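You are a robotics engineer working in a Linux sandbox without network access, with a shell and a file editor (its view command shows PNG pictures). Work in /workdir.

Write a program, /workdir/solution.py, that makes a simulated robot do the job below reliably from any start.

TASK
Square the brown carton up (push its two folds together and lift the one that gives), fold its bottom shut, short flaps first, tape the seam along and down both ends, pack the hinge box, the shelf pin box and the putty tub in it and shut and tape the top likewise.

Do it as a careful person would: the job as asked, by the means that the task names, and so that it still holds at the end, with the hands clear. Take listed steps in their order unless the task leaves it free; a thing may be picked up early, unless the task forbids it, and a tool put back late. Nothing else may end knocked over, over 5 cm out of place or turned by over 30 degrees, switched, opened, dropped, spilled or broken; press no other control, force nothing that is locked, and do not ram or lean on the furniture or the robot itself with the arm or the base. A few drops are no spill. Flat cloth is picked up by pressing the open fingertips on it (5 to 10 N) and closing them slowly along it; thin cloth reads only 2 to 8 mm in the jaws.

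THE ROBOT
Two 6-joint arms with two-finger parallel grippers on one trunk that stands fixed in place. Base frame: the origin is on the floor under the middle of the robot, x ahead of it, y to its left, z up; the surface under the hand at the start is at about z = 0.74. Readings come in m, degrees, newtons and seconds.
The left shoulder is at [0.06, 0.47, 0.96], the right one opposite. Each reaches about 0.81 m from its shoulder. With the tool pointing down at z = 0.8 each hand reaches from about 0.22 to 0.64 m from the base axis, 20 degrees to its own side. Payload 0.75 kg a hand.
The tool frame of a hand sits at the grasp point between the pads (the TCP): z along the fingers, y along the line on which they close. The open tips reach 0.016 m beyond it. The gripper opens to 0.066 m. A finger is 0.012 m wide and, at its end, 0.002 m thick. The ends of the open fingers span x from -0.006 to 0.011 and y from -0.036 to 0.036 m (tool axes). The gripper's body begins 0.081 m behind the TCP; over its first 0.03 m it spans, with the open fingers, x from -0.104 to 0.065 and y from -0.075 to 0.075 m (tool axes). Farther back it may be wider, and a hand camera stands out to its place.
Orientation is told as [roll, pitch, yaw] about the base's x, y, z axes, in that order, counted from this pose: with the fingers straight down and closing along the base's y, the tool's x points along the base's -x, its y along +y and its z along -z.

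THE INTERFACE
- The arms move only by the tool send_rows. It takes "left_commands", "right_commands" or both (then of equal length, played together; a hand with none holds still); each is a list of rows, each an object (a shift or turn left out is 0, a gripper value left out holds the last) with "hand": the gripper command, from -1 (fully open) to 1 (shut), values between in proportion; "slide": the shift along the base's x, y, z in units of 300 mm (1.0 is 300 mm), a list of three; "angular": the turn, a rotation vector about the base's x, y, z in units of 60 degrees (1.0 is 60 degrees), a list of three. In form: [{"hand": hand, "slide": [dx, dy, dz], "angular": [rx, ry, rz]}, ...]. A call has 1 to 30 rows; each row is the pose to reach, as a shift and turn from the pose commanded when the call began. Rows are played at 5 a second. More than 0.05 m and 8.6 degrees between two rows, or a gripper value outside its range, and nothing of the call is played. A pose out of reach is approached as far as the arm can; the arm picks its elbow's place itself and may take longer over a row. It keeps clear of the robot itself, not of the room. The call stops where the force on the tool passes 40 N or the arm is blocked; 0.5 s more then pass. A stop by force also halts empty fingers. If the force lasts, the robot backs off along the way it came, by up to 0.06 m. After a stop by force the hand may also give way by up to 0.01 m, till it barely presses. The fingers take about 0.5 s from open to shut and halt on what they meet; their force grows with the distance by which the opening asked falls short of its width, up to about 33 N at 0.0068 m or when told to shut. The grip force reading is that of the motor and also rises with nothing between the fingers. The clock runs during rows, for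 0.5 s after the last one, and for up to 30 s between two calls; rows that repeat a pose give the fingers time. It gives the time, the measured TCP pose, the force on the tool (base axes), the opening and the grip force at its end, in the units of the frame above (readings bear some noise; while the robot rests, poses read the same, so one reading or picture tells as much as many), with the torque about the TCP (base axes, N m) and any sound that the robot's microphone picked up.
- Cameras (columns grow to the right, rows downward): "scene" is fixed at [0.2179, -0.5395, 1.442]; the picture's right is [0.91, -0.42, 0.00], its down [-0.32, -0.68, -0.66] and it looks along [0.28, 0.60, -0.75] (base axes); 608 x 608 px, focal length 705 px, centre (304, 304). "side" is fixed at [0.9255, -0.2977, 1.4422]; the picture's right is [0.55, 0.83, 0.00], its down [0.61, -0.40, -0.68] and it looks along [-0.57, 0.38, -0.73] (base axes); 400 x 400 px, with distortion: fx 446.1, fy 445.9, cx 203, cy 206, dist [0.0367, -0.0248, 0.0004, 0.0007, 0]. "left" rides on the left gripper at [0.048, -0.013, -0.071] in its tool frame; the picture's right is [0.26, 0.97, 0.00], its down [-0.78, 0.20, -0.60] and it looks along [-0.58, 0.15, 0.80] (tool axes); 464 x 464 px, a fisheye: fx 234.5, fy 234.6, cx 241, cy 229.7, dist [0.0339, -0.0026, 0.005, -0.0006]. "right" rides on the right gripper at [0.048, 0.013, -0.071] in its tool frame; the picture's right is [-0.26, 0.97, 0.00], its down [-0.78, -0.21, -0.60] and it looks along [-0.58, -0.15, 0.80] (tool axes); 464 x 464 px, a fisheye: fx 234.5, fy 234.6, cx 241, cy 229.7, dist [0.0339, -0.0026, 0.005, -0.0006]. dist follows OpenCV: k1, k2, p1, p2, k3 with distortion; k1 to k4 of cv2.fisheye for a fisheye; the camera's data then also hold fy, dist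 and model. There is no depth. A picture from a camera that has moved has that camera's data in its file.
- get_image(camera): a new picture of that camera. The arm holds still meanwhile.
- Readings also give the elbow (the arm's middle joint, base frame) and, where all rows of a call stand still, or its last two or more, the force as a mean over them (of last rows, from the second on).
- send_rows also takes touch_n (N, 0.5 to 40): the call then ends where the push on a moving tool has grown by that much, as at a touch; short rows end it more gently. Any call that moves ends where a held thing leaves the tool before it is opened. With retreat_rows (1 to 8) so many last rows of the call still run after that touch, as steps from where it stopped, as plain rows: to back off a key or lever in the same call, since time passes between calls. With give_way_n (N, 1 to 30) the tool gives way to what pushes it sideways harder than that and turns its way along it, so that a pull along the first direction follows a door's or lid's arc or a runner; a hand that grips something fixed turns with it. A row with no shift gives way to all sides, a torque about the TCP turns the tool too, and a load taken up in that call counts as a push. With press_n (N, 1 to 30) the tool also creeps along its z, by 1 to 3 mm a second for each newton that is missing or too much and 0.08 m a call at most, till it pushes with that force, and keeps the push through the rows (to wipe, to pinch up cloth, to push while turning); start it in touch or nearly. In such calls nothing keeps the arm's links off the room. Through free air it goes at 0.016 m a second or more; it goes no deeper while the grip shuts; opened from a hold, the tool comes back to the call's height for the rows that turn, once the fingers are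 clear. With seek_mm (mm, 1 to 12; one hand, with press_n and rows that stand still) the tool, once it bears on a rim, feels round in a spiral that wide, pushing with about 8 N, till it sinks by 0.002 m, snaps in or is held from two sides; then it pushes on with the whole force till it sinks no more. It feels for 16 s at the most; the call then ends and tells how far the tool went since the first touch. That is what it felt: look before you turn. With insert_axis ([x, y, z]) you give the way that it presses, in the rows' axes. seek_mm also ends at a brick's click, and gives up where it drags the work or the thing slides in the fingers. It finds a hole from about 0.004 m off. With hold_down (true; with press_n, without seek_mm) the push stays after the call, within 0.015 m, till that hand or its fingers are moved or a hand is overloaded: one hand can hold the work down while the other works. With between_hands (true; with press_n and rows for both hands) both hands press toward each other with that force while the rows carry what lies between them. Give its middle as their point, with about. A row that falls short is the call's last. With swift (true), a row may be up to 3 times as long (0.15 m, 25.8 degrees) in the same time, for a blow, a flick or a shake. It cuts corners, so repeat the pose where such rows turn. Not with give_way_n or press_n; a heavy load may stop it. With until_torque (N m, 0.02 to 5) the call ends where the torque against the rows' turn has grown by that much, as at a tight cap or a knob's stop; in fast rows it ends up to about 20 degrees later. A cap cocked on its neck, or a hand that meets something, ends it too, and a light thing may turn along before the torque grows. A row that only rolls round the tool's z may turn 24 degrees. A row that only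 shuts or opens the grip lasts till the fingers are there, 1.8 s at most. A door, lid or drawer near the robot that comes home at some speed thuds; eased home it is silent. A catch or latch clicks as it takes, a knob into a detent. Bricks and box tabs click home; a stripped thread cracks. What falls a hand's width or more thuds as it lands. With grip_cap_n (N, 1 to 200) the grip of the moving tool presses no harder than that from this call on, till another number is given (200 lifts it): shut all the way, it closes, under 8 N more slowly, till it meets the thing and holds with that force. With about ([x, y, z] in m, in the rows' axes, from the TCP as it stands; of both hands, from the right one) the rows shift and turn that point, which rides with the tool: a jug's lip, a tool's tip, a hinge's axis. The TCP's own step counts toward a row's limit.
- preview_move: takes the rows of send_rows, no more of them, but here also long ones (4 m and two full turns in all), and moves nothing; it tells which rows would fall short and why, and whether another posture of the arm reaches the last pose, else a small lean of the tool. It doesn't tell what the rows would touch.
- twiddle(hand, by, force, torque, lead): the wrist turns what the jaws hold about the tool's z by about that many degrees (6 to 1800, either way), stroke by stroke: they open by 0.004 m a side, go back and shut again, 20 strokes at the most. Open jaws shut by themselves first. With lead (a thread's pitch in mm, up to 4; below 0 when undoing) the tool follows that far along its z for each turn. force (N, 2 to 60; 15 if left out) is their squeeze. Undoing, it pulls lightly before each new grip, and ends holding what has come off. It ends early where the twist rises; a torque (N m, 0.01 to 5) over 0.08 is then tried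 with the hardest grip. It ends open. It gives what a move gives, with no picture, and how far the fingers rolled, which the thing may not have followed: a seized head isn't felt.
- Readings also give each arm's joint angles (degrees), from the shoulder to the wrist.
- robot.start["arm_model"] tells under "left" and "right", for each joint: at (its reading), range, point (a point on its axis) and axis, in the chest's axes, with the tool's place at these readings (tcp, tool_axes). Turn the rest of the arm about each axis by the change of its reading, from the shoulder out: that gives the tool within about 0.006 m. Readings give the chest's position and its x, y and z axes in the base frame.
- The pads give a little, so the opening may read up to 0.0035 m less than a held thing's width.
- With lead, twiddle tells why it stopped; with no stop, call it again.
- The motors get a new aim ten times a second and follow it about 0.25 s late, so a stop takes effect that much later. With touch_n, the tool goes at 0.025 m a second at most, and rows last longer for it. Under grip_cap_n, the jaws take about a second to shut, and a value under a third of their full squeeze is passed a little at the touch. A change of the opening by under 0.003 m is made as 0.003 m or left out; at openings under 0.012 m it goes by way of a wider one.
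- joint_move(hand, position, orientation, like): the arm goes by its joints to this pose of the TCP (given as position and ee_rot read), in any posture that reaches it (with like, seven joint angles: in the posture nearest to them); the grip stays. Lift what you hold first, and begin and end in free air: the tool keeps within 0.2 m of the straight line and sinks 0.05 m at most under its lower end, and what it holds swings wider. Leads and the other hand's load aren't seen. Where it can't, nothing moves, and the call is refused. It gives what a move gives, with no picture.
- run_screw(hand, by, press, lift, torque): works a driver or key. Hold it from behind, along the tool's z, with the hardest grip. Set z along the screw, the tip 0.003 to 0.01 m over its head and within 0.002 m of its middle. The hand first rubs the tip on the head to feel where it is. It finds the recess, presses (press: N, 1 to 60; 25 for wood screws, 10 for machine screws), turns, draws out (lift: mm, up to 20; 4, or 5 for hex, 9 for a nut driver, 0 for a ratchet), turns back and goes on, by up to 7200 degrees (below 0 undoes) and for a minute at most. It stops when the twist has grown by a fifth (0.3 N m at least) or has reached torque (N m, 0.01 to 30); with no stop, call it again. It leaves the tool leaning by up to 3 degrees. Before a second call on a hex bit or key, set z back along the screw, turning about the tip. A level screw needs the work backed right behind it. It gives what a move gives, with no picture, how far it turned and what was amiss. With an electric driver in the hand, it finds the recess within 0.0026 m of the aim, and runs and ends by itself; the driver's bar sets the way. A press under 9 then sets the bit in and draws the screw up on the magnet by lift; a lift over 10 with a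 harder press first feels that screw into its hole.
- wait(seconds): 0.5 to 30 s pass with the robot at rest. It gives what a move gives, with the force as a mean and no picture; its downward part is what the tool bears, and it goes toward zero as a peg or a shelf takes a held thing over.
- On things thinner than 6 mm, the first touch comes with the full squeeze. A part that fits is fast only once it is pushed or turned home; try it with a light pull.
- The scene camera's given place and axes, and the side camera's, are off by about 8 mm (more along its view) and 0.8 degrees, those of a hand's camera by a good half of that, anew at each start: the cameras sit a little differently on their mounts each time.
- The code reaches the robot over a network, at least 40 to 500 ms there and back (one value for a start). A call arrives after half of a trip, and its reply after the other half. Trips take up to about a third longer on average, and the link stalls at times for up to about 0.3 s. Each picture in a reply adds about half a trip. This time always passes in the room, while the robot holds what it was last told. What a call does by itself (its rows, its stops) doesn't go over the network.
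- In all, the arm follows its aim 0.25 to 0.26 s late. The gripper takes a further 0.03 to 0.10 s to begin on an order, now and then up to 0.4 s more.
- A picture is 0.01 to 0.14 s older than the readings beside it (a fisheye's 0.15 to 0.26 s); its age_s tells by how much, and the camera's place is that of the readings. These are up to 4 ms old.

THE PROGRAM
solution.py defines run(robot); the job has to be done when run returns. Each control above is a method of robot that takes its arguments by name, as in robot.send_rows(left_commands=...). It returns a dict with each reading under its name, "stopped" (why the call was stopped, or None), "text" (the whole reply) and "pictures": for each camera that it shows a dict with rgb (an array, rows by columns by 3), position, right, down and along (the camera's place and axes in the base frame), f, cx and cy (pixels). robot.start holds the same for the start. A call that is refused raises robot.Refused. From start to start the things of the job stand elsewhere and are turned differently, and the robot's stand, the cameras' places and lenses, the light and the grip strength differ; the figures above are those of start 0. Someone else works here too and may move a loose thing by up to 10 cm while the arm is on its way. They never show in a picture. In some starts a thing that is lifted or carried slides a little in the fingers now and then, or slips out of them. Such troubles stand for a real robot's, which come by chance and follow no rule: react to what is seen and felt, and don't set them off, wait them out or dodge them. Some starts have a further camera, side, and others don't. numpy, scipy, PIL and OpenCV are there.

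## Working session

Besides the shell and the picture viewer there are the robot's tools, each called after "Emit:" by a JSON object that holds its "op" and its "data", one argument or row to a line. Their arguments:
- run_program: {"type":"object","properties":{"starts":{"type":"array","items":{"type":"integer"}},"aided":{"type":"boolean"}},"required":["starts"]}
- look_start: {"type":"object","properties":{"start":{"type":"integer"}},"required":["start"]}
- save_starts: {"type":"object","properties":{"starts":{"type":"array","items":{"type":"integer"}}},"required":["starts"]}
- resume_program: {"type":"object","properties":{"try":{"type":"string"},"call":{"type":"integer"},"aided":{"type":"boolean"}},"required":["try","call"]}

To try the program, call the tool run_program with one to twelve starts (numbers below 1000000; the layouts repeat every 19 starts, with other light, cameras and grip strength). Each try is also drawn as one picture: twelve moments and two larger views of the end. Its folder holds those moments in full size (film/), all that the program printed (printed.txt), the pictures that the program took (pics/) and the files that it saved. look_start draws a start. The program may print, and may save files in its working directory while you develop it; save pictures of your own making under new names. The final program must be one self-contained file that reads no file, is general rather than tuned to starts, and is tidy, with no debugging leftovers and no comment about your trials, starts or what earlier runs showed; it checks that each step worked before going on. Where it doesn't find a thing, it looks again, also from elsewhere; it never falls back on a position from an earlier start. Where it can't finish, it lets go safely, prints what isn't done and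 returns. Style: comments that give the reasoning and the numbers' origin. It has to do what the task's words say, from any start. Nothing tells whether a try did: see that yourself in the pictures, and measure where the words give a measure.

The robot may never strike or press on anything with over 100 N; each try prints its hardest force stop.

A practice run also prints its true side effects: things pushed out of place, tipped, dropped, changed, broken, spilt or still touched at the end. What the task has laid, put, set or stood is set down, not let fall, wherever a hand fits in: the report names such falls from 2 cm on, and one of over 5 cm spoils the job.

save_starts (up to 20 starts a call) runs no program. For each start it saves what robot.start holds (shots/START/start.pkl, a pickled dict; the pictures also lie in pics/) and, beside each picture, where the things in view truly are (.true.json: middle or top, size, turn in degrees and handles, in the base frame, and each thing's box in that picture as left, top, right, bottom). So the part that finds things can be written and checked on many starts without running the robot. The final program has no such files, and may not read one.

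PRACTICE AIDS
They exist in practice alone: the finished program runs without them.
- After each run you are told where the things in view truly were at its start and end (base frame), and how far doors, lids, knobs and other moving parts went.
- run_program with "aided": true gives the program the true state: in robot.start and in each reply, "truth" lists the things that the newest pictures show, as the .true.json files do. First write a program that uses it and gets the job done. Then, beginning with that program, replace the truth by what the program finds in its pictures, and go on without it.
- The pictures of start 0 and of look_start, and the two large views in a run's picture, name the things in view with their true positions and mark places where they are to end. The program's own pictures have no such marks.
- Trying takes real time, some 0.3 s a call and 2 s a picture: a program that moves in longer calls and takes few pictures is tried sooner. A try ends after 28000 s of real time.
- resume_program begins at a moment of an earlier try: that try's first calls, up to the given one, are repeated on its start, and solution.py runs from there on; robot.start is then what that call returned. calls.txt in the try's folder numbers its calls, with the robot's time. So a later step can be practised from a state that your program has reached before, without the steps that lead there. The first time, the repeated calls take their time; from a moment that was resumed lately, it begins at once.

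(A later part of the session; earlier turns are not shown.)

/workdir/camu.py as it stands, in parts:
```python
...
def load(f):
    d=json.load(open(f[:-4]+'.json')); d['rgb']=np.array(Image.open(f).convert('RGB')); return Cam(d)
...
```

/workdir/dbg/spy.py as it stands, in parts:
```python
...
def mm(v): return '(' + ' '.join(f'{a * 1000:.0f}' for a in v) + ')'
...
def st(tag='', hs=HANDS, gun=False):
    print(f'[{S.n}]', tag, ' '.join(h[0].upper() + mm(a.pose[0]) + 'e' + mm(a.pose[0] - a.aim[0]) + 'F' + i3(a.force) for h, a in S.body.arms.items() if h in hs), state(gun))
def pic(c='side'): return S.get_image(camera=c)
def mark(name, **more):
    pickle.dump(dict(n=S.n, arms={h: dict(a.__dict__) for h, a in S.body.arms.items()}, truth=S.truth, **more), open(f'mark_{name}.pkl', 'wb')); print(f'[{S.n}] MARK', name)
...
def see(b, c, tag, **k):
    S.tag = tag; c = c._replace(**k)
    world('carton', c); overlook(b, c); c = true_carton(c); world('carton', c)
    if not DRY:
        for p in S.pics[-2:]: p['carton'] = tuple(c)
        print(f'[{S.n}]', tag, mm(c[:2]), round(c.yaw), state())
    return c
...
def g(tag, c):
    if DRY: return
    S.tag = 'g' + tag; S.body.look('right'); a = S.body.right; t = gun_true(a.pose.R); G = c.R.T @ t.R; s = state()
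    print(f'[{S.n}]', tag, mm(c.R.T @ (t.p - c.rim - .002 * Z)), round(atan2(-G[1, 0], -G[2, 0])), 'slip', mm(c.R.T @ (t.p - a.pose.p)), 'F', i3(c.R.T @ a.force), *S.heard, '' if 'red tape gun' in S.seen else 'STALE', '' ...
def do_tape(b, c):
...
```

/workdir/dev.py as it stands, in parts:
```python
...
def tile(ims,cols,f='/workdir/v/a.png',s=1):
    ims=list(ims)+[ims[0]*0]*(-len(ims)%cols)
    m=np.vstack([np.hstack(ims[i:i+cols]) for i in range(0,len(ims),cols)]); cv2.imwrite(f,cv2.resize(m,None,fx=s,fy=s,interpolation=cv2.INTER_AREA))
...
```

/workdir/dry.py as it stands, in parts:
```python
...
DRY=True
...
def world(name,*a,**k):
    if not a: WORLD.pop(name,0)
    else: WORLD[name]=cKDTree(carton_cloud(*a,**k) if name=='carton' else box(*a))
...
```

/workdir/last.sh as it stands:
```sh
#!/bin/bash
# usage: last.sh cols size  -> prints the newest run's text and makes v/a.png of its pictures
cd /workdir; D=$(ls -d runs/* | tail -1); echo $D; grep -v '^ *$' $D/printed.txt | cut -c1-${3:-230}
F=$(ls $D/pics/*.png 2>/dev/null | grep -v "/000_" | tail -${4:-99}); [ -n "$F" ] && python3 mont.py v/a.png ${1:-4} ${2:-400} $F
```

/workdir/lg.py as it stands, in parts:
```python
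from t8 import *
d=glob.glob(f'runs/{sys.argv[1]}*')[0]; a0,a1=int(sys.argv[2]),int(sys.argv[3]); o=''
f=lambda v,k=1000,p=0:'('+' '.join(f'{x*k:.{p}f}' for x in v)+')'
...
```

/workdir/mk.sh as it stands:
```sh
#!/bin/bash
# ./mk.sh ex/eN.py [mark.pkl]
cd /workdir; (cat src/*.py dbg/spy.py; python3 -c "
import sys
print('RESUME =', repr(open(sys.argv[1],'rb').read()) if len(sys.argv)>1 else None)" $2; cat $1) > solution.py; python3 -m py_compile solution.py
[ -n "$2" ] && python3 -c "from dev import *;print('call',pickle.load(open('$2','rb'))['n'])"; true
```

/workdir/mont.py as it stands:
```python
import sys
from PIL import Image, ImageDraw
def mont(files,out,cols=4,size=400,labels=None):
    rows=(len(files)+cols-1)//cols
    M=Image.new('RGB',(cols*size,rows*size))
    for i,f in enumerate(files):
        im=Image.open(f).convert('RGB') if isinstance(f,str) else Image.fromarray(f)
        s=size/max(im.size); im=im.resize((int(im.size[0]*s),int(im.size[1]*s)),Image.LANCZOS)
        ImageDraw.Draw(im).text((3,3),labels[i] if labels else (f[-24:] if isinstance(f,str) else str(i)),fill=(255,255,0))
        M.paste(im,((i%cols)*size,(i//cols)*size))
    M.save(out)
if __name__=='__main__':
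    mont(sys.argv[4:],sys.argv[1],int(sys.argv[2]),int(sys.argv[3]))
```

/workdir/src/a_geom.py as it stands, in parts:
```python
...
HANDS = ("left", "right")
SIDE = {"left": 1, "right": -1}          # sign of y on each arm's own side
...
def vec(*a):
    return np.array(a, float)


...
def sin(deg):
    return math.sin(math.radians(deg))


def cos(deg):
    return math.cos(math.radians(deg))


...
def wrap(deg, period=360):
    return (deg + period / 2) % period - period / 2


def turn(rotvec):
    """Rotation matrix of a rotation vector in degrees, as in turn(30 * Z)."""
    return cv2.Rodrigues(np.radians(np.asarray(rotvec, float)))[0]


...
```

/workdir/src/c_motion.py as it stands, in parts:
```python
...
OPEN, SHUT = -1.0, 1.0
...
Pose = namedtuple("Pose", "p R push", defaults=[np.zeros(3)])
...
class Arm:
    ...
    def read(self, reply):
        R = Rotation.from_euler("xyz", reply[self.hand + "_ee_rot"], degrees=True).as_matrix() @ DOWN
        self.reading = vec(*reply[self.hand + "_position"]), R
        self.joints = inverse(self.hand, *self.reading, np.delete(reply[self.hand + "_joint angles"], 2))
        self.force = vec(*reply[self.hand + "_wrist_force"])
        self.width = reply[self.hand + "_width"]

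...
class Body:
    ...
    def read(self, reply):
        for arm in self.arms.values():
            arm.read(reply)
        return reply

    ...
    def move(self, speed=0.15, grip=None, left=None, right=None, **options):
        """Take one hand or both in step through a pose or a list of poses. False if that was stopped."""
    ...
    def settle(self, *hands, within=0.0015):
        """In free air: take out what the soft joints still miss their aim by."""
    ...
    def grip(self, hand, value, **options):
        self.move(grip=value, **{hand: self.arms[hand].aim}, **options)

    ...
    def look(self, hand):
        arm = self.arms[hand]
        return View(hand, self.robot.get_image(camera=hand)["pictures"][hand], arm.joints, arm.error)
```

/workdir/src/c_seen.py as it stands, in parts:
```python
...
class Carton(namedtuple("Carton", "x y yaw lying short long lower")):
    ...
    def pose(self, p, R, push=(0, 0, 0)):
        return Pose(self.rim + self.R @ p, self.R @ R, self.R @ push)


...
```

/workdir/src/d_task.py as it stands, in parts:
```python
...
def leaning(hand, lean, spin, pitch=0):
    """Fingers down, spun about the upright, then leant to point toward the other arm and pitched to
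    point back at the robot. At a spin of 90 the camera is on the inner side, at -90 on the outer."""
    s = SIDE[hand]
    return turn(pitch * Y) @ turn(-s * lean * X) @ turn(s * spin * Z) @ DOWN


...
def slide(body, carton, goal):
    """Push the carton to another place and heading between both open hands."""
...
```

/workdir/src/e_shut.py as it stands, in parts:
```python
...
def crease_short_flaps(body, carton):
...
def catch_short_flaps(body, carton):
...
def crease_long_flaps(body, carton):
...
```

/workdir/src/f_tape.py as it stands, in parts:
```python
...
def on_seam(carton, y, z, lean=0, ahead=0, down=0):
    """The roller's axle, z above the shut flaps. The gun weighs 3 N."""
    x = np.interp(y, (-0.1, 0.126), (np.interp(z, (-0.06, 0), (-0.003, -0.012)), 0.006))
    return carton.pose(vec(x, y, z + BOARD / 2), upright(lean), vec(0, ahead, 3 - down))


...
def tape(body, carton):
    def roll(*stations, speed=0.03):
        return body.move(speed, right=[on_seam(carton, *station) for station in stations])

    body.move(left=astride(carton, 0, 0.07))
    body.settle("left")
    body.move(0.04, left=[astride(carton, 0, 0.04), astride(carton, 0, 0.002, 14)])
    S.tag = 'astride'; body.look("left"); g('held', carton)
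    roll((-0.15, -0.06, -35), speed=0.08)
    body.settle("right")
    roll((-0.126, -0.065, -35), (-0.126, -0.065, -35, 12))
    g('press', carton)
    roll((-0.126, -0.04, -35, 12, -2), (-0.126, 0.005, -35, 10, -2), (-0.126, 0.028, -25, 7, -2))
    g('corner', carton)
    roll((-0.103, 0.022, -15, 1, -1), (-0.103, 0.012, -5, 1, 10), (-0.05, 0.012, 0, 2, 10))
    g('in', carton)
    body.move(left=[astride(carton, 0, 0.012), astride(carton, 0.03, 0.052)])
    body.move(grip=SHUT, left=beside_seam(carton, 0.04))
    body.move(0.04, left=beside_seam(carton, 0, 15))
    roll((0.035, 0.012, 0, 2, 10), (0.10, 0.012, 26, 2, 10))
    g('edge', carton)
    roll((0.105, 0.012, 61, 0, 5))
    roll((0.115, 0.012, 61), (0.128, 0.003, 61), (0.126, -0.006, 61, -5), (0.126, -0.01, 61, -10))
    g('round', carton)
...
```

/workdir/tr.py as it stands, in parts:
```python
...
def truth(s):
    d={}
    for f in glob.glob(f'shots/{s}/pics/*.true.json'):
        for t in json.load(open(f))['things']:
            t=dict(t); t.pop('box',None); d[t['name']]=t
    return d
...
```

View /workdir/v/a.png

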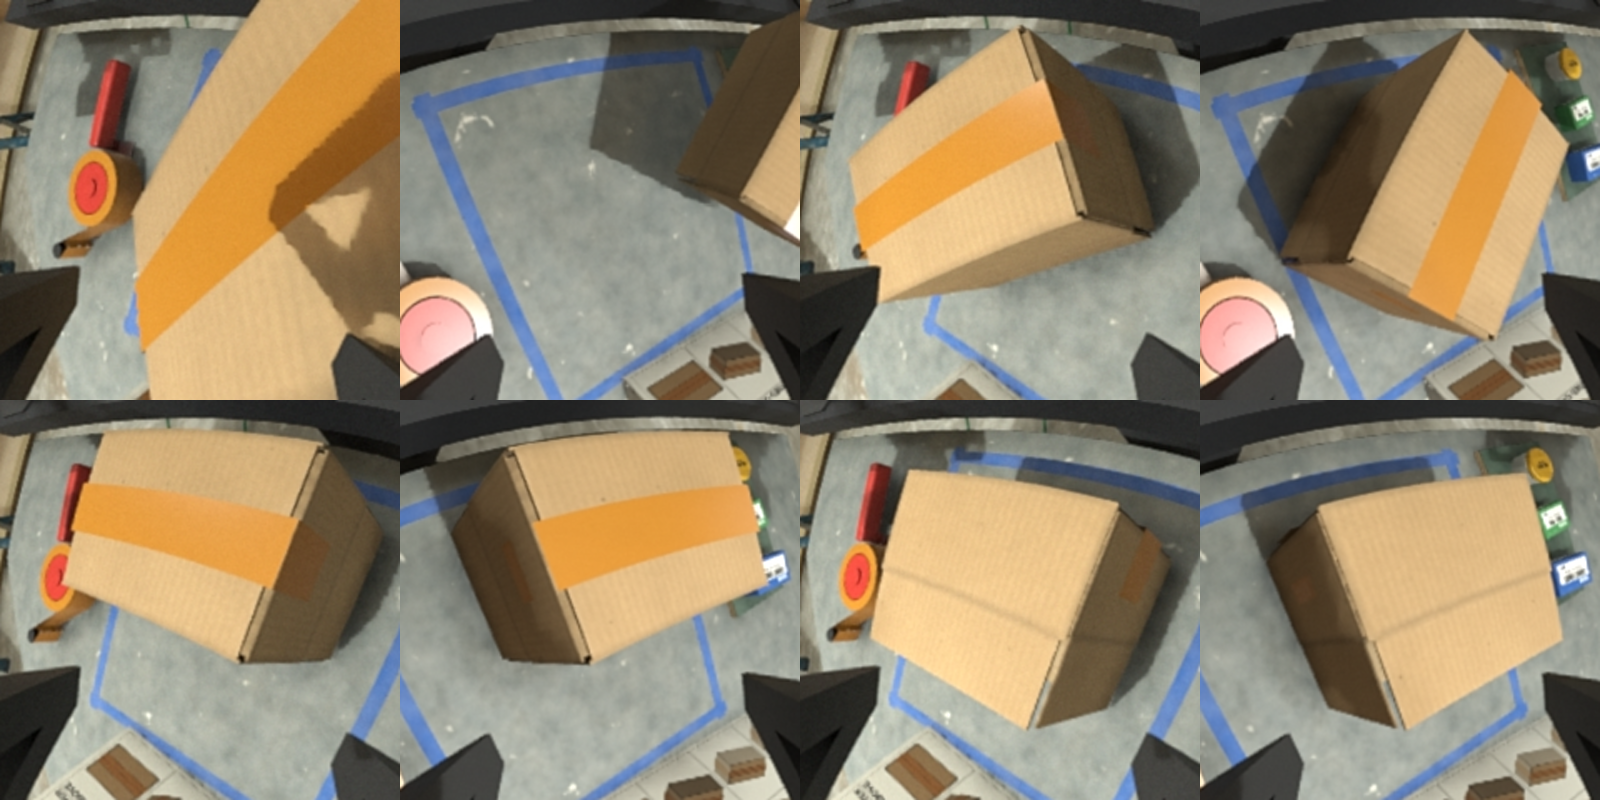

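```bash
cd /workdir
cat > ex/f19.py <<'E'
def main(b):
    c=M['c']
    if DRY and 'top' in sys.argv: c=c._replace(lower=90)
    world('carton',c,90,90)
    def roll(*st): return b.move(.03,right=[on_seam(c,*s) for s in st])
    L=-5
    b.move(.08,right=on_seam(c,-.15,-.058,L)); b.settle('right')
    roll((-.126,-.058,L),(-.126,-.058,L,11)); g('press',c)
    for z in (-.04,-.02,0):
        roll((-.126,z,L,11,-3)); g(str(z),c)
    pic('scene'); roll((-.126,.008,L,8,-3)); g('c1',c)
    roll((-0.12, 0.016, L, 5, -3)); g('c2',c)
    roll((-0.112, 0.02, L, 3, -3)); g('c3',c)
    roll((-0.103, 0.016, L, 1, 0), (-0.103, 0.012, -5, 1, 10)); g('down',c)
    roll((-0.05, 0.012, 0, 2, 10)); g('in',c); pic('scene')
E
python3 -c "
from dev import *; print(pickle.load(open('m.pkl','rb'))['n'])"; ./mk.sh ex/f19.py m.pkl; python3 dry.py; python3 dry.py top
```

```text
116
call 116
<118> roll:894 main:897 Rgun/carton 1
<119> roll:894 main:899 Rgun/carton 1
<120> roll:894 main:899 Rgun/carton 1
<121> roll:894 main:899 Rgun/carton 1
<122> roll:894 main:900 Rgun/carton 1
<123> roll:894 main:901 Rgun/carton 4
<124> roll:894 main:902 Rgun/carton 8
<125> roll:894 main:903 Rgun/carton 2
<126> roll:894 main:904 Rgun/carton 1, hands:bracket 3

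time 16 calls 126
<118> roll:894 main:897 Rgun/carton 1
<119> roll:894 main:899 Rgun/carton 1
<120> roll:894 main:899 Rgun/carton 1
<121> roll:894 main:899 Rgun/carton 1
<122> roll:894 main:900 Rgun/carton 1
<123> roll:894 main:901 Rgun/carton 4
<124> roll:894 main:902 Rgun/carton 8
<125> roll:894 main:903 Rgun/carton 2
<126> roll:894 main:904 Rgun/carton 1, hands:bracket 4

time 17 calls 126
```

Emit:
{"op": "resume_program", "data": {
  "try": "048_start1",
  "call": 116,
  "aided": true
}}

```text
start 1: the program ran to its end; ended at 272 s after 23 calls; force stops 0; side effects: return carton back bottom is still touched; return carton front bottom is still touched; carton tape gun is still touched; picture: runs/050_start1/film.png
truly, at the start (base frame, m): hinge box middle [0.431, 0.383, 0.77], turned -88.0 degrees; brown carton inside top [0.425, -0.045, 0.818], turned 90.0 degrees; shelf pin box middle [0.341, 0.374, 0.767], turned -80.0 degrees; putty tub middle [0.256, 0.366, 0.772], turned -84.0 degrees; brown carton left wall middle [0.38, -0.08, 0.748], turned to 2.0 degrees (shut 90.0, open 0.0); brown carton left top flap middle [0.295, -0.08, 0.748], turned to 0.0 degrees (shut 90.0, open 0.0); brown carton front top flap middle [0.291, -0.045, 0.742], turned to 0.0 degrees (shut 90.0, open 0.0); brown carton left bottom flap middle [0.465, -0.08, 0.748], turned to 0.0 degrees (shut 90.0, open 0.0); brown carton front bottom flap middle [0.469, -0.045, 0.742], turned to 0.0 degrees (shut 90.0, open 0.0); brown carton back wall middle [0.38, 0.105, 0.751], turned to 178.0 degrees (shut 90.0, open 0.0); brown carton back top flap middle [0.291, 0.105, 0.751], turned to 0.0 degrees (shut 90.0, open 0.0); brown carton back bottom flap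 middle [0.469, 0.105, 0.751], turned to 0.0 degrees (shut 90.0, open 0.0); brown carton right wall middle [0.38, 0.14, 0.744], turned to 2.0 degrees (shut 90.0, open 0.0); returns board middle [0.346, 0.375, 0.746], turned -84.0 degrees; brown carton right top flap middle [0.295, 0.14, 0.744], turned to -0.0 degrees (shut 90.0, open 0.0); red tape gun middle [0.398, -0.26, 0.769], turned 7.0 degrees
truly, at the end (base frame, m): brown carton middle [0.442, 0.013, 0.866], turned 130.0 degrees; hinge box middle [0.431, 0.383, 0.77], turned -88.0 degrees; brown carton inside top [0.383, -0.036, 0.911], turned 130.0 degrees; shelf pin box middle [0.341, 0.374, 0.767], turned -80.0 degrees; putty tub middle [0.256, 0.366, 0.772], turned -84.0 degrees; brown carton front bottom flap middle [0.413, -0.011, 0.917], turned to 90.3 degrees (shut 90.0, open 0.0); brown carton back bottom flap middle [0.353, -0.06, 0.917], turned to 90.3 degrees (shut 90.0, open 0.0); brown carton right bottom flap middle [0.336, 0.021, 0.913], turned to 90.0 degrees (shut 90.0, open 0.0); red tape gun middle [0.439, -0.111, 1.068], turned 132.0 degrees; brown carton left bottom flap middle [0.43, -0.092, 0.913], turned to 90.0 degrees (shut 90.0, open 0.0); brown carton back wall middle [0.324, -0.085, 0.866], turned to 90.1 degrees (shut 90.0, open 0.0); brown carton right wall middle [0.311, 0.05, 0.866], turned to 89.9 degrees (shut 90.0, open 0.0); brown carton left wall middle [0.454, -0.122, 0.866], turned to 89.9 degrees (shut 90.0, open 0.0); brown carton front top flap middle [0.442, 0.013, 0.778], turned to 0.9 degrees (shut 90.0, open 0.0); brown carton back top flap middle [0.324, -0.085, 0.778], turned to 0.5 degrees (shut 90.0, open 0.0); brown carton right top flap middle [0.311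, 0.05, 0.782], turned to -0.0 degrees (shut 90.0, open 0.0)
truly, parts that move: brown carton left wall turns from 90 (shut) to 0 (open) degrees: 2 at the start, 2 to 89.9 on the way, 89.9 at the end; brown carton left top flap turns from 90 (shut) to 0 (open) degrees: 0 at the start, 0 to 0 on the way, 0 at the end; brown carton front top flap turns from 90 (shut) to 0 (open) degrees: 0 at the start, 0 to 0.9 on the way, 0.9 at the end; brown carton left bottom flap turns from 90 (shut) to 0 (open) degrees: 0 at the start, 0 to 90 on the way, 90 at the end; brown carton front bottom flap turns from 90 (shut) to 0 (open) degrees: 0 at the start, 0 to 90.3 on the way, 90.3 at the end; brown carton back wall turns from 90 (shut) to 0 (open) degrees: 178 at the start, 90.1 to 178 on the way, 90.1 at the end; brown carton back top flap turns from 90 (shut) to 0 (open) degrees: 0 at the start, 0 to 0.5 on the way, 0.5 at the end; brown carton back bottom flap turns from 90 (shut) to 0 (open) degrees: 0 at the start, 0 to 90.3 on the way, 90.3 at the end
```

```bash
cd /workdir && ./last.sh 4 400 200 12
```

```text
runs/050_start1
[121] press (-4 -126 -75) 0 slip (1 -8 -11) F (5 -6 -8)  W=90 ton(442 13 866) y130 t90
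[123] -0.04 (-0 -125 -56) 1 slip (5 -8 -11) F (1 -5 -10)  
[125] -0.02 (-3 -126 -35) 1 slip (6 -9 -12) F (1 -4 -10) rip  
[127] 0 (-6 -124 -14) 1 slip (6 -8 -11) F (2 -3 -10) rip  
[130] c1 (-7 -125 -5) 0 slip (4 -8 -11) F (2 -3 -9)  
[132] c2 (-7 -115 7) -3 slip (4 -8 -12) F (1 -2 -8) rip  
[134] c3 (-4 -99 12) -5 slip (6 -1 -10) F (1 -0 -8)  
[136] down (-9 -89 11) -9 slip (1 7 -8) F (2 -1 12) rip  
[138] in (-3 -33 11) -4 slip (4 8 -8) F (-2 -1 10) rip, rip  
```

```bash
cd /workdir
python3 - <<'E'
s=open('src/f_tape.py').read()
a=s.index('    roll((-0.15, -0.06, -35)'); z=s.index("    g('in', carton)")
s=s[:a]+'''    roll((-0.15, -0.055, -5), speed=0.08)
    body.settle("right")
    roll((-0.126, -0.055, -5), (-0.126, -0.055, -5, 11))
    g('press', carton)
    roll((-0.126, -0.04, -5, 11, -3), (-0.126, 0, -5, 11, -3), (-0.126, 0.008, -5, 8, -3),
         (-0.12, 0.016, -5, 5, -3), (-0.112, 0.023, -5, 3, -3), speed=0.02)
    g('corner', carton)
    roll((-0.103, 0.016, -5, 1), (-0.103, 0.012, -5, 1, 10), (-0.08, 0.012, 0, 2, 10))
'''+s[z:]
open('src/f_tape.py','w').write(s)
E
cat > src/g_pack.py <<'E'
# ---------------------------------------------------------------- packing
Good = namedtuple("Good", "name length width height")
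GOODS = Good("hinge box", 0.1, 0.052, 0.036), Good("shelf pin box", 0.075, 0.045, 0.03), Good("putty tub", 0.054, 0.054, 0.04)
PINCH = 0.009


def over_good(top, yaw, up=0):
    R = turn((wrap(yaw + 45, 180) - 45) * Z) @ leaning("left", 0, 0, -15)
    return Pose(top + (up - PINCH) * Z - 0.0035 * R[:, 0], R)


def in_carton(carton, y, z):
    x = np.interp(z, (-0.03, 0.01), (0.019, 0.003))
    return carton.pose(vec(x, y, z), leaning("left", np.interp(y, (-0.053, -0.025, 0.025, 0.053), (14, 0, 0, -14)), 0, -15))


def pack(body, carton, good, top, yaw):
    enters, ends = {GOODS[0]: (0.053, 0.053), GOODS[1]: (-0.02, 0.015), GOODS[2]: (-0.053, -0.053)}[good]
    body.move(grip=OPEN, left=[over_good(top, yaw, 0.2), over_good(top, yaw, 0.06)])
    body.settle("left")
    S.tag = 'pre' + good.name; body.look("left")
    body.move(0.06, left=over_good(top, yaw, 0.02))
    body.settle("left")
    body.move(0.04, left=over_good(top, yaw))
    body.settle("left")
    body.grip("left", SHUT, grip_cap_n=14)
    st('gripped %.4f' % body.left.width, ['left'])
    body.move(0.12, left=[over_good(top, yaw, 0.2), in_carton(carton, enters, 0.13)])
    body.settle("left")
    S.tag = 'over' + good.name; body.look("left"); body.look("right"); goods(carton)
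    body.move(0.06, left=[in_carton(carton, enters, z) for z in (0.01, -0.03, -0.064)])
    body.move(0.03, left=in_carton(carton, ends, -0.064))
    st('down %.4f' % body.left.width, ['left']); S.tag = 'down' + good.name; body.look("left"); goods(carton)
    body.grip("left", OPEN, grip_cap_n=200)
    body.move(0.08, left=[in_carton(carton, ends, z) for z in (-0.03, 0.01, 0.13)])


E
cat >> dbg/spy.py <<'E'
def goods(c):
    if not DRY: print('   ', *[f"{k[:5]}{mm(c.R.T @ (vec(*t['centre']) - vec(c.x, c.y, 0)))} y{t['yaw']:.0f} t{t.get('tilt')}" for k, t in S.truth.items() if k in S.seen and k in [g.name for g in GOODS]], *S.heard); S.heard = []
E
cat > ex/f20.py <<'E'
def main(b):
    home,c=M['home'],M['c']; world('goods')
    for good in GOODS:
        b.move(right=Pose(vec(.39,c.y-.25,1.07),leaning('right',42,0,6)),left=Pose(vec(.40,c.y+.27,1.0),leaning('left',0,0,0))); S.tag='goods'; b.look('left')
        t=S.truth[good.name]; world('carton',c)
        pack(b,c,good,vec(*t['centre'])+good.height/2*Z,t['yaw'] if good!=GOODS[2] else 0)
        c=see(b,c,'packed'); goods(c)
    mark('packed',home=home,c=c)
    world('carton',c,90); crease_short_flaps(b,c); c=see(b,c,'short',short=55); world('carton',c,90)
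    catch_short_flaps(b,c); c=see(b,c,'caught',short=84,long=28)
    if not DRY and S.truth['front top flap']['now']<15: return
    world('carton',c,90,90); crease_long_flaps(b,c)
    c=see(b,c,'roof',short=87,long=52); mark('roof',home=home,c=c)
    world('carton'); c=see(b,slide(b,c,(.38,-.035,40)),'swivel'); mark('swivel',home=home,c=c)
    do_tape(b,c); c=see(b,c,'taped',short=90,long=90); mark('done',home=home,c=c)
E
./mk.sh ex/f20.py runs/048_start1/mark_upright.pkl; python3 dry.py y=.03
```

```text
call 181
<192> pack:815 main:935 Lcam/carton 1, Lbracket/carton 1
<193> pack:816 main:935 Lbracket/carton 1, Lcam/carton 4
<195> pack:818 main:935 Lbracket/carton 1, Lcam/carton 4
<196> pack:819 main:935 Lbracket/carton 2, Lcam/carton 1
<210> pack:815 main:935 Lcam/carton 2, Lbracket/carton 2
<211> pack:816 main:935 Lbracket/carton 2, Lcam/carton 4
<213> pack:818 main:935 Lbracket/carton 2, Lcam/carton 4
<214> pack:819 main:935 Lbracket/carton 2, Lcam/carton 3
<228> pack:815 main:935 Lcam/carton 1, Lbracket/carton 1
<229> pack:816 main:935 Lbracket/carton 1, Lcam/carton 4
<231> pack:818 main:935 Lbracket/carton 1, Lcam/carton 4
<232> pack:819 main:935 Lbracket/carton 2, Lcam/carton 1
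<255> both:575 crease_long_flaps:688 hands:rail 18, hands:finger 18
<257> both:575 crease_long_flaps:691 hands:rail 18
<261> both:575 slide:596 Rbracket/roll 8
<262> both:575 slide:598 Rbracket/roll 8
<263> slide:600 main:943 Rbracket/roll 7
<272> take_gun:719 do_tape:922 R lim5 9
<276> take_gun:726 do_tape:922 Rgun/table 2, Rgun/carton 3
<277> take_gun:726 do_tape:922 Rgun/table 6
<286> roll:752 tape:760 Rgun/carton 1
<287> roll:752 tape:762 Rgun/carton 0
<288> roll:752 tape:765 Rgun/carton 1
<292> roll:752 tape:770 Rgun/carton 1
<293> roll:752 tape:770 Rgun/carton 1
<294> roll:752 tape:772 Rgun/carton 1
<295> roll:752 tape:773 Rgun/carton 1
<296> roll:752 tape:775 Rgun/carton 1
<297> roll:752 tape:777 Rgun/carton 2
<298> roll:752 tape:779 Rgun/carton 2
<302> lay_gun_down:732 do_tape:926 Rgun/table 5, Rgun/carton 3
<303> lay_gun_down:732 do_tape:926 Rgun/table 2, Rgun/carton 6
<305> lay_gun_down:736 do_tape:926 R lim5 9

time 265 calls 309
```

Emit:
{"op": "resume_program", "data": {
  "try": "048_start1",
  "call": 181,
  "aided": true
}}

```text
start 1: the program ran to its end; ended at 733 s after 167 calls; force stops 0; side effects: none; picture: runs/051_start1/film.png
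truly, at the start (base frame, m): hinge box middle [0.431, 0.383, 0.77], turned -88.0 degrees; brown carton inside top [0.425, -0.045, 0.818], turned 90.0 degrees; shelf pin box middle [0.341, 0.374, 0.767], turned -80.0 degrees; putty tub middle [0.256, 0.366, 0.772], turned -84.0 degrees; brown carton left wall middle [0.38, -0.08, 0.748], turned to 2.0 degrees (shut 90.0, open 0.0); brown carton left top flap middle [0.295, -0.08, 0.748], turned to 0.0 degrees (shut 90.0, open 0.0); brown carton front top flap middle [0.291, -0.045, 0.742], turned to 0.0 degrees (shut 90.0, open 0.0); brown carton left bottom flap middle [0.465, -0.08, 0.748], turned to 0.0 degrees (shut 90.0, open 0.0); brown carton front bottom flap middle [0.469, -0.045, 0.742], turned to 0.0 degrees (shut 90.0, open 0.0); brown carton back wall middle [0.38, 0.105, 0.751], turned to 178.0 degrees (shut 90.0, open 0.0); brown carton back top flap middle [0.291, 0.105, 0.751], turned to 0.0 degrees (shut 90.0, open 0.0); brown carton back bottom flap middle [0.469, 0.105, 0.751], turned to 0.0 degrees (shut 90.0, open 0.0); brown carton right wall middle [0.38, 0.14, 0.744], turned to 2.0 degrees (shut 90.0, open 0.0); returns board middle [0.346, 0.375, 0.746], turned -84.0 degrees; brown carton right top flap middle [0.295, 0.14, 0.744], turned to -0.0 degrees (shut 90.0, open 0.0); red tape gun middle [0.398, -0.26, 0.769], turned 7.0 degrees
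truly, at the end (base frame, m): brown carton middle [0.329, -0.081, 0.792], turned 130.0 degrees; hinge box middle [0.37, 0.024, 0.765], turned 43.0 degrees; shelf pin box middle [0.408, -0.025, 0.758], turned 37.0 degrees; putty tub middle [0.444, -0.061, 0.767], turned -48.0 degrees; brown carton left top flap middle [0.435, -0.089, 0.839], turned to 89.9 degrees (shut 90.0, open 0.0); brown carton right top flap middle [0.341, 0.024, 0.839], turned to 90.0 degrees (shut 90.0, open 0.0); brown carton front top flap middle [0.358, -0.057, 0.843], turned to 90.2 degrees (shut 90.0, open 0.0); brown carton back top flap middle [0.418, -0.008, 0.843], turned to 90.3 degrees (shut 90.0, open 0.0); brown carton left wall middle [0.46, -0.118, 0.792], turned to 89.9 degrees (shut 90.0, open 0.0); red tape gun middle [0.414, -0.264, 0.769], turned 4.0 degrees; brown carton right wall middle [0.317, 0.054, 0.792], turned to 89.9 degrees (shut 90.0, open 0.0); brown carton back wall middle [0.447, 0.017, 0.792], turned to 90.1 degrees (shut 90.0, open 0.0); brown carton right bottom flap middle [0.341, 0.024, 0.745], turned to 89.7 degrees (shut 90.0, open 0.0); brown carton front bottom flap middle [0.358, -0.057, 0.742], turned to 90.0 degrees (shut 90.0, open 0.0); brown carton back bottom flap middle [0.418, -0.008, 0.742], turned to 90.0 degrees (shut 90.0, open 0.0); returns board middle [0.346, 0.375, 0.746], turned -84.0 degrees
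truly, parts that move: brown carton left wall turns from 90 (shut) to 0 (open) degrees: 2 at the start, 2 to 89.9 on the way, 89.9 at the end; brown carton left top flap turns from 90 (shut) to 0 (open) degrees: 0 at the start, 0 to 100.7 on the way, 89.9 at the end; brown carton front top flap turns from 90 (shut) to 0 (open) degrees: 0 at the start, -1.5 to 90.3 on the way, 90.2 at the end; brown carton left bottom flap turns from 90 (shut) to 0 (open) degrees: 0 at the start, 0 to 90 on the way, 89.7 at the end; brown carton front bottom flap turns from 90 (shut) to 0 (open) degrees: 0 at the start, 0 to 90.3 on the way, 90 at the end; brown carton back wall turns from 90 (shut) to 0 (open) degrees: 178 at the start, 90.1 to 178 on the way, 90.1 at the end; brown carton back top flap turns from 90 (shut) to 0 (open) degrees: 0 at the start, -1.3 to 90.3 on the way, 90.3 at the end; brown carton back bottom flap turns from 90 (shut) to 0 (open) degrees: 0 at the start, 0 to 90.3 on the way, 90 at the end
```

```bash
cd /workdir && ./last.sh 4 400 200 12
```

```text
runs/051_start1
[189] gripped 0.0512 L(430 379 778)e(-1 -1 -2)F(-1 -0 2) W=90 ton(299 67 792) y89 t90
    hinge(5 57 966) y2 t14 shelf(-38 308 767) y-80 t0 putty(-123 298 772) y-84 t0
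[196] down 0.0510 L(398 116 787)e(5 -2 8)F(-2 2 11) W=90 ton(299 67 793) y89 t90
    hinge(24 53 780) y3 t12 shelf(-38 308 767) y-80 t0 putty(-123 298 772) y-84 t0
[202] packed (374 66) -1 W=90 ton(297 67 792) y89 t90
    hinge(22 54 765) y4 t0 shelf(-38 307 767) y-80 t0 putty(-123 298 772) y-84 t0
[211] gripped 0.0444 L(341 372 773)e(-1 1 -1)F(-2 1 3) W=90 ton(297 67 792) y89 t90
    hinge(22 54 765) y4 t0 shelf(4 -18 969) y-1 t0 putty(-123 298 772) y-84 t0
[220] down 0.0444 L(391 72 782)e(-2 -8 3)F(4 -8 2) W=90 ton(295 88 792) y90 t90
    hinge(19 76 765) y5 t0 shelf(18 7 778) y-4 t1 putty(-123 298 772) y-84 t0
[226] packed (372 88) 0 W=90 ton(295 88 792) y90 t90
    hinge(22 55 765) y4 t0 shelf(20 -12 760) y-2 t5 putty(-116 277 772) y-84 t0
[235] gripped 0.0530 L(259 366 784)e(-1 -0 0)F(-0 -1 4) W=90 ton(295 88 792) y90 t90
    hinge(22 55 765) y4 t0 shelf(20 -12 760) y-2 t5 putty(3 -54 966) y-88 t14
[244] down 0.0530 L(397 36 788)e(6 0 9)F(-1 0 10) W=90 ton(295 88 792) y90 t90
    hinge(22 55 765) y4 t0 shelf(20 -6 758) y-3 t0 putty(24 -54 778) y-88 t14
[250] packed (372 88) 0 W=90 ton(295 88 792) y90 t90
    hinge(22 55 765) y4 t0 shelf(20 -6 758) y-3 t0 putty(25 -57 767) y-87 t0
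[250] MARK packed
[255] short L(397 169 835)e(0 0 -2)F(-2 3 3) R(396 8 834)e(-0 -1 -3)F(-4 -6 3) W=90 ton(295 88 792) y90 t90
[259] short (372 88) 0 LT=57 RT=55 W=90 ton(295 88 792) y90 t90
[263] pinned L(436 159 861)e(-0 -2 3)F(3 -1 16) R(310 20 863)e(-3 1 1)F(2 6 13) FT=3 LT=101 W=90 ton(295 91 792) y90 t90
[267] 50 L(414 159 863)e(4 1 1)F(8 -5 4) R(328 26 860)e(-13 7 -2)F(-3 0 10) BT=48 FT=48 LT=99 W=90 ton(295 91 792) y90 t90
[268] unrolled L(442 162 862)e(5 1 4)F(-0 -0 4) R(300 24 863)e(-12 5 1)F(-0 3 1) BT=26 FT=26 LT=100 W=90 ton(295 90 792) y90 t90
[272] caught (372 90) 1 BT=25 FT=25 LT=84 RT=84 W=90 ton(295 89 792) y91 t90
[279] shut L(402 88 848)e(3 5 -2)F(1 1 5) R(349 98 851)e(-2 1 1)F(-3 -3 6) BT=89 FT=88 W=90 ton(296 90 792) y91 t90
[283] roof (372 92) 1 BT=50 FT=50 LT=87 RT=87 W=90 ton(296 90 792) y91 t90
[283] MARK roof
[294] swivel (387 -31) 40 BT=50 FT=49 LT=87 RT=87 W=90 ton(328 -80 792) y130 t90
[294] MARK swivel
[304] stood roller (404 -328 757) e (4 12 -1) slip (5 12 -1) (0 4 0) F (1 -0 -2) w 0.0218  BT=50 FT=49 LT=87 RT=87 W=90 ton(328 -80 792) y130 t90
[307] shown roller (515 -169 873) e (15 16 -3) slip (17 15 -3) (4 6 1) F (-5 -2 -4) w 0.0218  
[312] held (9 -188 27) 0 slip (-2 1 -0) F (-3 -0 -3)  W=90 ton(328 -80 792) y130 t90
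[318] press (-2 -125 -65) 0 slip (6 -8 -3) F (5 -5 -8) rip  
[320] corner (-5 -101 20) -5 slip (7 -3 -2) F (2 -0 -8) snap, rip, rip  
[322] in (-9 -69 11) -2 slip (4 3 -1) F (-4 -2 3) rip, rip  
[328] edge (2 92 11) 30 slip (1 -2 -1) F (-3 -5 7) rip, rip, rip, rip  
[331] round (1 128 -45) 51 slip (-11 18 -21) F (-3 1 -2) rip rip  W=90 ton(328 -81 792) y130 t90
[333] end (2 128 -70) 46 slip (-13 22 -19) F (1 4 -2)  
[335] cut (-1 134 -69) 38 slip (-12 26 -17) F (6 11 -7) snap  W=90 ton(329 -81 792) y130 t90
[337] up (-10 166 27) 38 slip (-13 26 -17) F (1 2 -8)  
[339] MARK taped
[344] LIMIT right (28 19 118 -173 -42 19) (28 17 118 -173 -45 20) (363 -287 801)
[345] laid  W=90 ton(329 -81 792) y130 t90 gun(414 -264 769) y4 t0
[348] taped (388 -32) 40 W=90 ton(329 -81 792) y130 t90
[348] MARK done
```

```bash
cd /workdir && cat > hp.py <<'E'
"""python3 hp.py RUN tag[:cam] ... -> v/a.png of upper-middle crops (F=full)"""
from dev import *
full='F' in sys.argv; ims=[]
for D in sorted(glob.glob(f'runs/{sys.argv[1]}*')):
    P=pickle.load(open(D+'/pics.pkl','rb'))
    for a in sys.argv[2:]:
        t,_,c=a.partition(':')
        for p in P:
            if p['tag'].startswith(t) and p['cam'].startswith(c):
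                i=np.asarray(p['data']['rgb'])[...,::-1]; i=cv2.resize(i if full else i[0:260,100:360],(400,400),interpolation=cv2.INTER_CUBIC)
                cv2.putText(i,f"{D[9:]} {p['tag']} {p['cam'][0]}",(3,14),0,.5,(0,255,255)); ims.append(i)
tile(ims,min(4,len(ims)))
E
python3 hp.py 051 taped 'packed:r' 'down:l'
```

```text
(no output)
```

View /workdir/v/a.png

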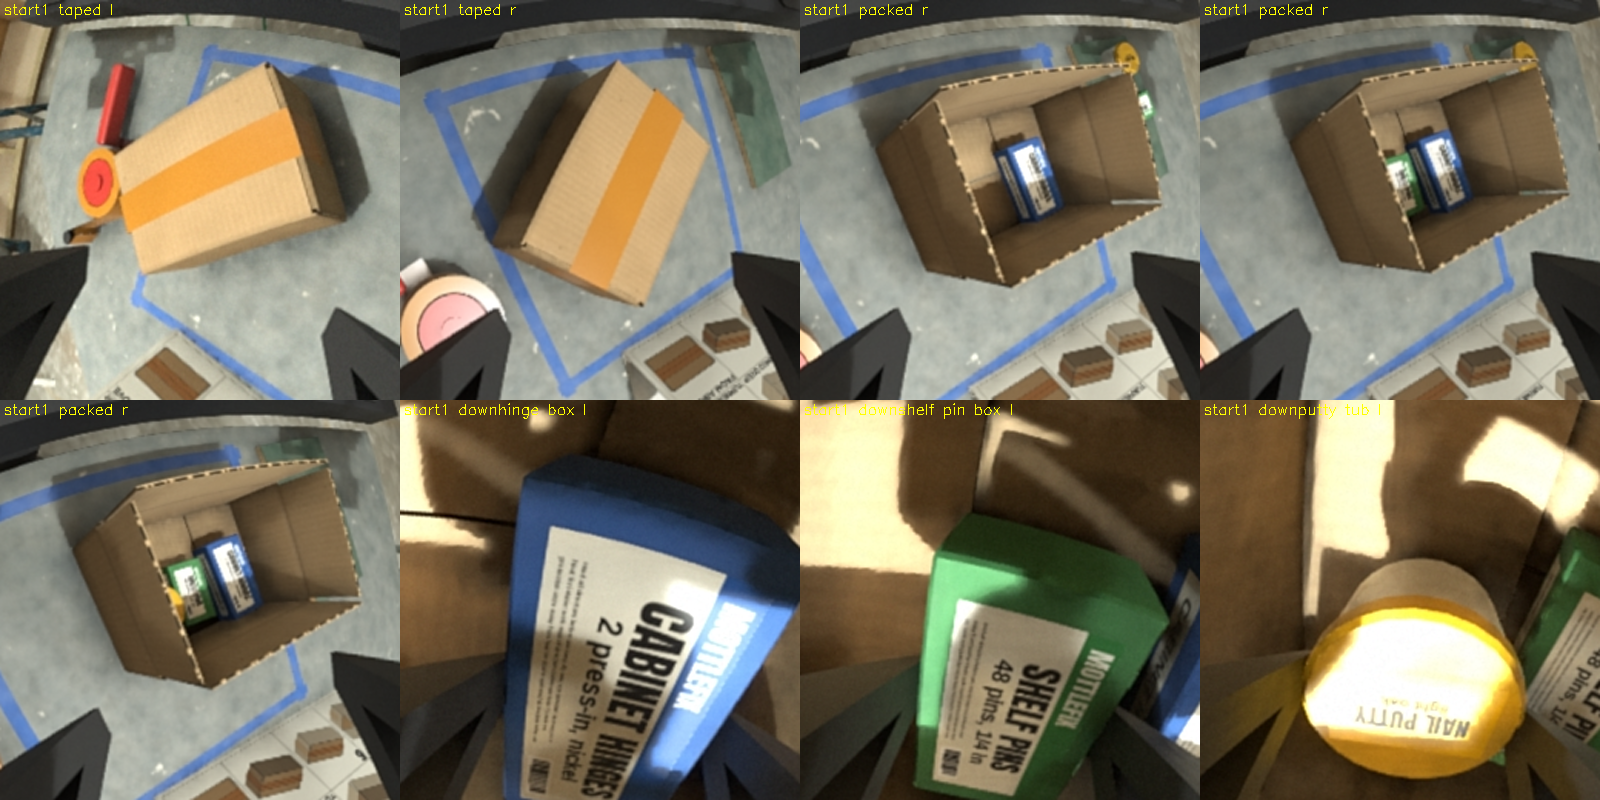

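```bash
cd /workdir && cat >> dbg/spy.py <<'E'
def ends(b, c):
    b.move(**{h: c.pose(vec(0.02, SIDE[h] * .25, .08), leaning(h, 62, 0, 0)) for h in HANDS}); S.tag = 'ends'; [b.look(h) for h in HANDS]
    if not DRY:
        for p in S.pics[-2:]: p['carton'] = tuple(c)
E
cat > ex/f21.py <<'E'
def main(b):
    home,c=M['home'],M['c']; world('goods')
    S.tag='ends40'; b.move(left=c.pose(vec(.07,.22,.12),leaning('left',50,0,20)),right=Pose(vec(.53,-.27,.97),turn(25*Z)@leaning('right',50,0,0))); [b.look(h) for h in HANDS]
    c=see(b,slide(b,c,home),'back'); ends(b,c)
E
./mk.sh ex/f21.py runs/051_start1/mark_done.pkl; python3 dry.py y=.03
```

```text
call 348
<354> slide:600 main:937 Rbracket/roll 7
<355> both:575 slide:601 Rbracket/roll 7

time 23 calls 362
```

Emit:
{"op": "resume_program", "data": {
  "try": "051_start1",
  "call": 348,
  "aided": true
}}

```text
start 1: the program ran to its end; ended at 764 s after 16 calls; force stops 1, the hardest at 46 N; side effects: none; picture: runs/052_start1/film.png
truly, at the start (base frame, m): hinge box middle [0.431, 0.383, 0.77], turned -88.0 degrees; brown carton inside top [0.425, -0.045, 0.818], turned 90.0 degrees; shelf pin box middle [0.341, 0.374, 0.767], turned -80.0 degrees; putty tub middle [0.256, 0.366, 0.772], turned -84.0 degrees; brown carton left wall middle [0.38, -0.08, 0.748], turned to 2.0 degrees (shut 90.0, open 0.0); brown carton left top flap middle [0.295, -0.08, 0.748], turned to 0.0 degrees (shut 90.0, open 0.0); brown carton front top flap middle [0.291, -0.045, 0.742], turned to 0.0 degrees (shut 90.0, open 0.0); brown carton left bottom flap middle [0.465, -0.08, 0.748], turned to 0.0 degrees (shut 90.0, open 0.0); brown carton front bottom flap middle [0.469, -0.045, 0.742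], turned to 0.0 degrees (shut 90.0, open 0.0); brown carton back wall middle [0.38, 0.105, 0.751], turned to 178.0 degrees (shut 90.0, open 0.0); brown carton back top flap middle [0.291, 0.105, 0.751], turned to 0.0 degrees (shut 90.0, open 0.0); brown carton back bottom flap middle [0.469, 0.105, 0.751], turned to 0.0 degrees (shut 90.0, open 0.0); brown carton right wall middle [0.38, 0.14, 0.744], turned to 2.0 degrees (shut 90.0, open 0.0); returns board middle [0.346, 0.375, 0.746], turned -84.0 degrees; brown carton right top flap middle [0.295, 0.14, 0.744], turned to -0.0 degrees (shut 90.0, open 0.0); red tape gun middle [0.398, -0.26, 0.769], turned 7.0 degrees
truly, at the end (base frame, m): brown carton middle [0.301, 0.06, 0.792], turned 90.0 degrees; hinge box middle [0.4, 0.116, 0.765], turned 4.0 degrees; shelf pin box middle [0.397, 0.053, 0.758], turned -5.0 degrees; putty tub middle [0.399, -0.003, 0.767], turned -96.0 degrees; red tape gun middle [0.45, -0.265, 0.769], turned 2.0 degrees; returns board middle [0.346, 0.375, 0.746], turned -84.0 degrees; brown carton right wall middle [0.378, 0.172, 0.792], turned to 89.9 degrees (shut 90.0, open 0.0); brown carton left wall middle [0.377, -0.052, 0.792], turned to 89.9 degrees (shut 90.0, open 0.0); brown carton right top flap middle [0.378, 0.134, 0.841], turned to 87.0 degrees (shut 90.0, open 0.0); brown carton left top flap middle [0.377, -0.014, 0.841], turned to 87.0 degrees (shut 90.0, open 0.0); brown carton back top flap middle [0.425, 0.06, 0.867], turned to 50.5 degrees (shut 90.0, open 0.0); brown carton front top flap middle [0.33, 0.06, 0.867], turned to 50.6 degrees (shut 90.0, open 0.0); brown carton back wall middle [0.454, 0.06, 0.792], turned to 90.1 degrees (shut 90.0, open 0.0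); carton leaflet middle [0.731, 0.137, 0.873], turned -95.0 degrees
truly, parts that move: brown carton left wall turns from 90 (shut) to 0 (open) degrees: 2 at the start, 2 to 89.9 on the way, 89.9 at the end; brown carton left top flap turns from 90 (shut) to 0 (open) degrees: 0 at the start, 0 to 100.7 on the way, 87 at the end; brown carton front top flap turns from 90 (shut) to 0 (open) degrees: 0 at the start, -1.5 to 90 on the way, 50.6 at the end; brown carton left bottom flap turns from 90 (shut) to 0 (open) degrees: 0 at the start, 0 to 89.9 on the way, 89.7 at the end; brown carton front bottom flap turns from 90 (shut) to 0 (open) degrees: 0 at the start, 0 to 90.2 on the way, 90 at the end; brown carton back wall turns from 90 (shut) to 0 (open) degrees: 178 at the start, 90.1 to 178 on the way, 90.1 at the end; brown carton back top flap turns from 90 (shut) to 0 (open) degrees: 0 at the start, -1.3 to 90.3 on the way, 50.5 at the end; brown carton back bottom flap turns from 90 (shut) to 0 (open) degrees: 0 at the start, 0 to 90.2 on the way, 90 at the end
```

```bash
cd /workdir && ./last.sh 4 400 200 12; python3 hp.py 052 ends40 back:l back:r ends
```

```text
runs/052_start1
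[354] STOP stopped in row 1 (left hand): the force on the tool passed its limit at 46 N (the readings are from after the stop); the commanded pose is now the measured one
[361] back (378 60) 0 BT=50 FT=51 LT=87 RT=87 W=90 ton(301 60 792) y90 t90
```

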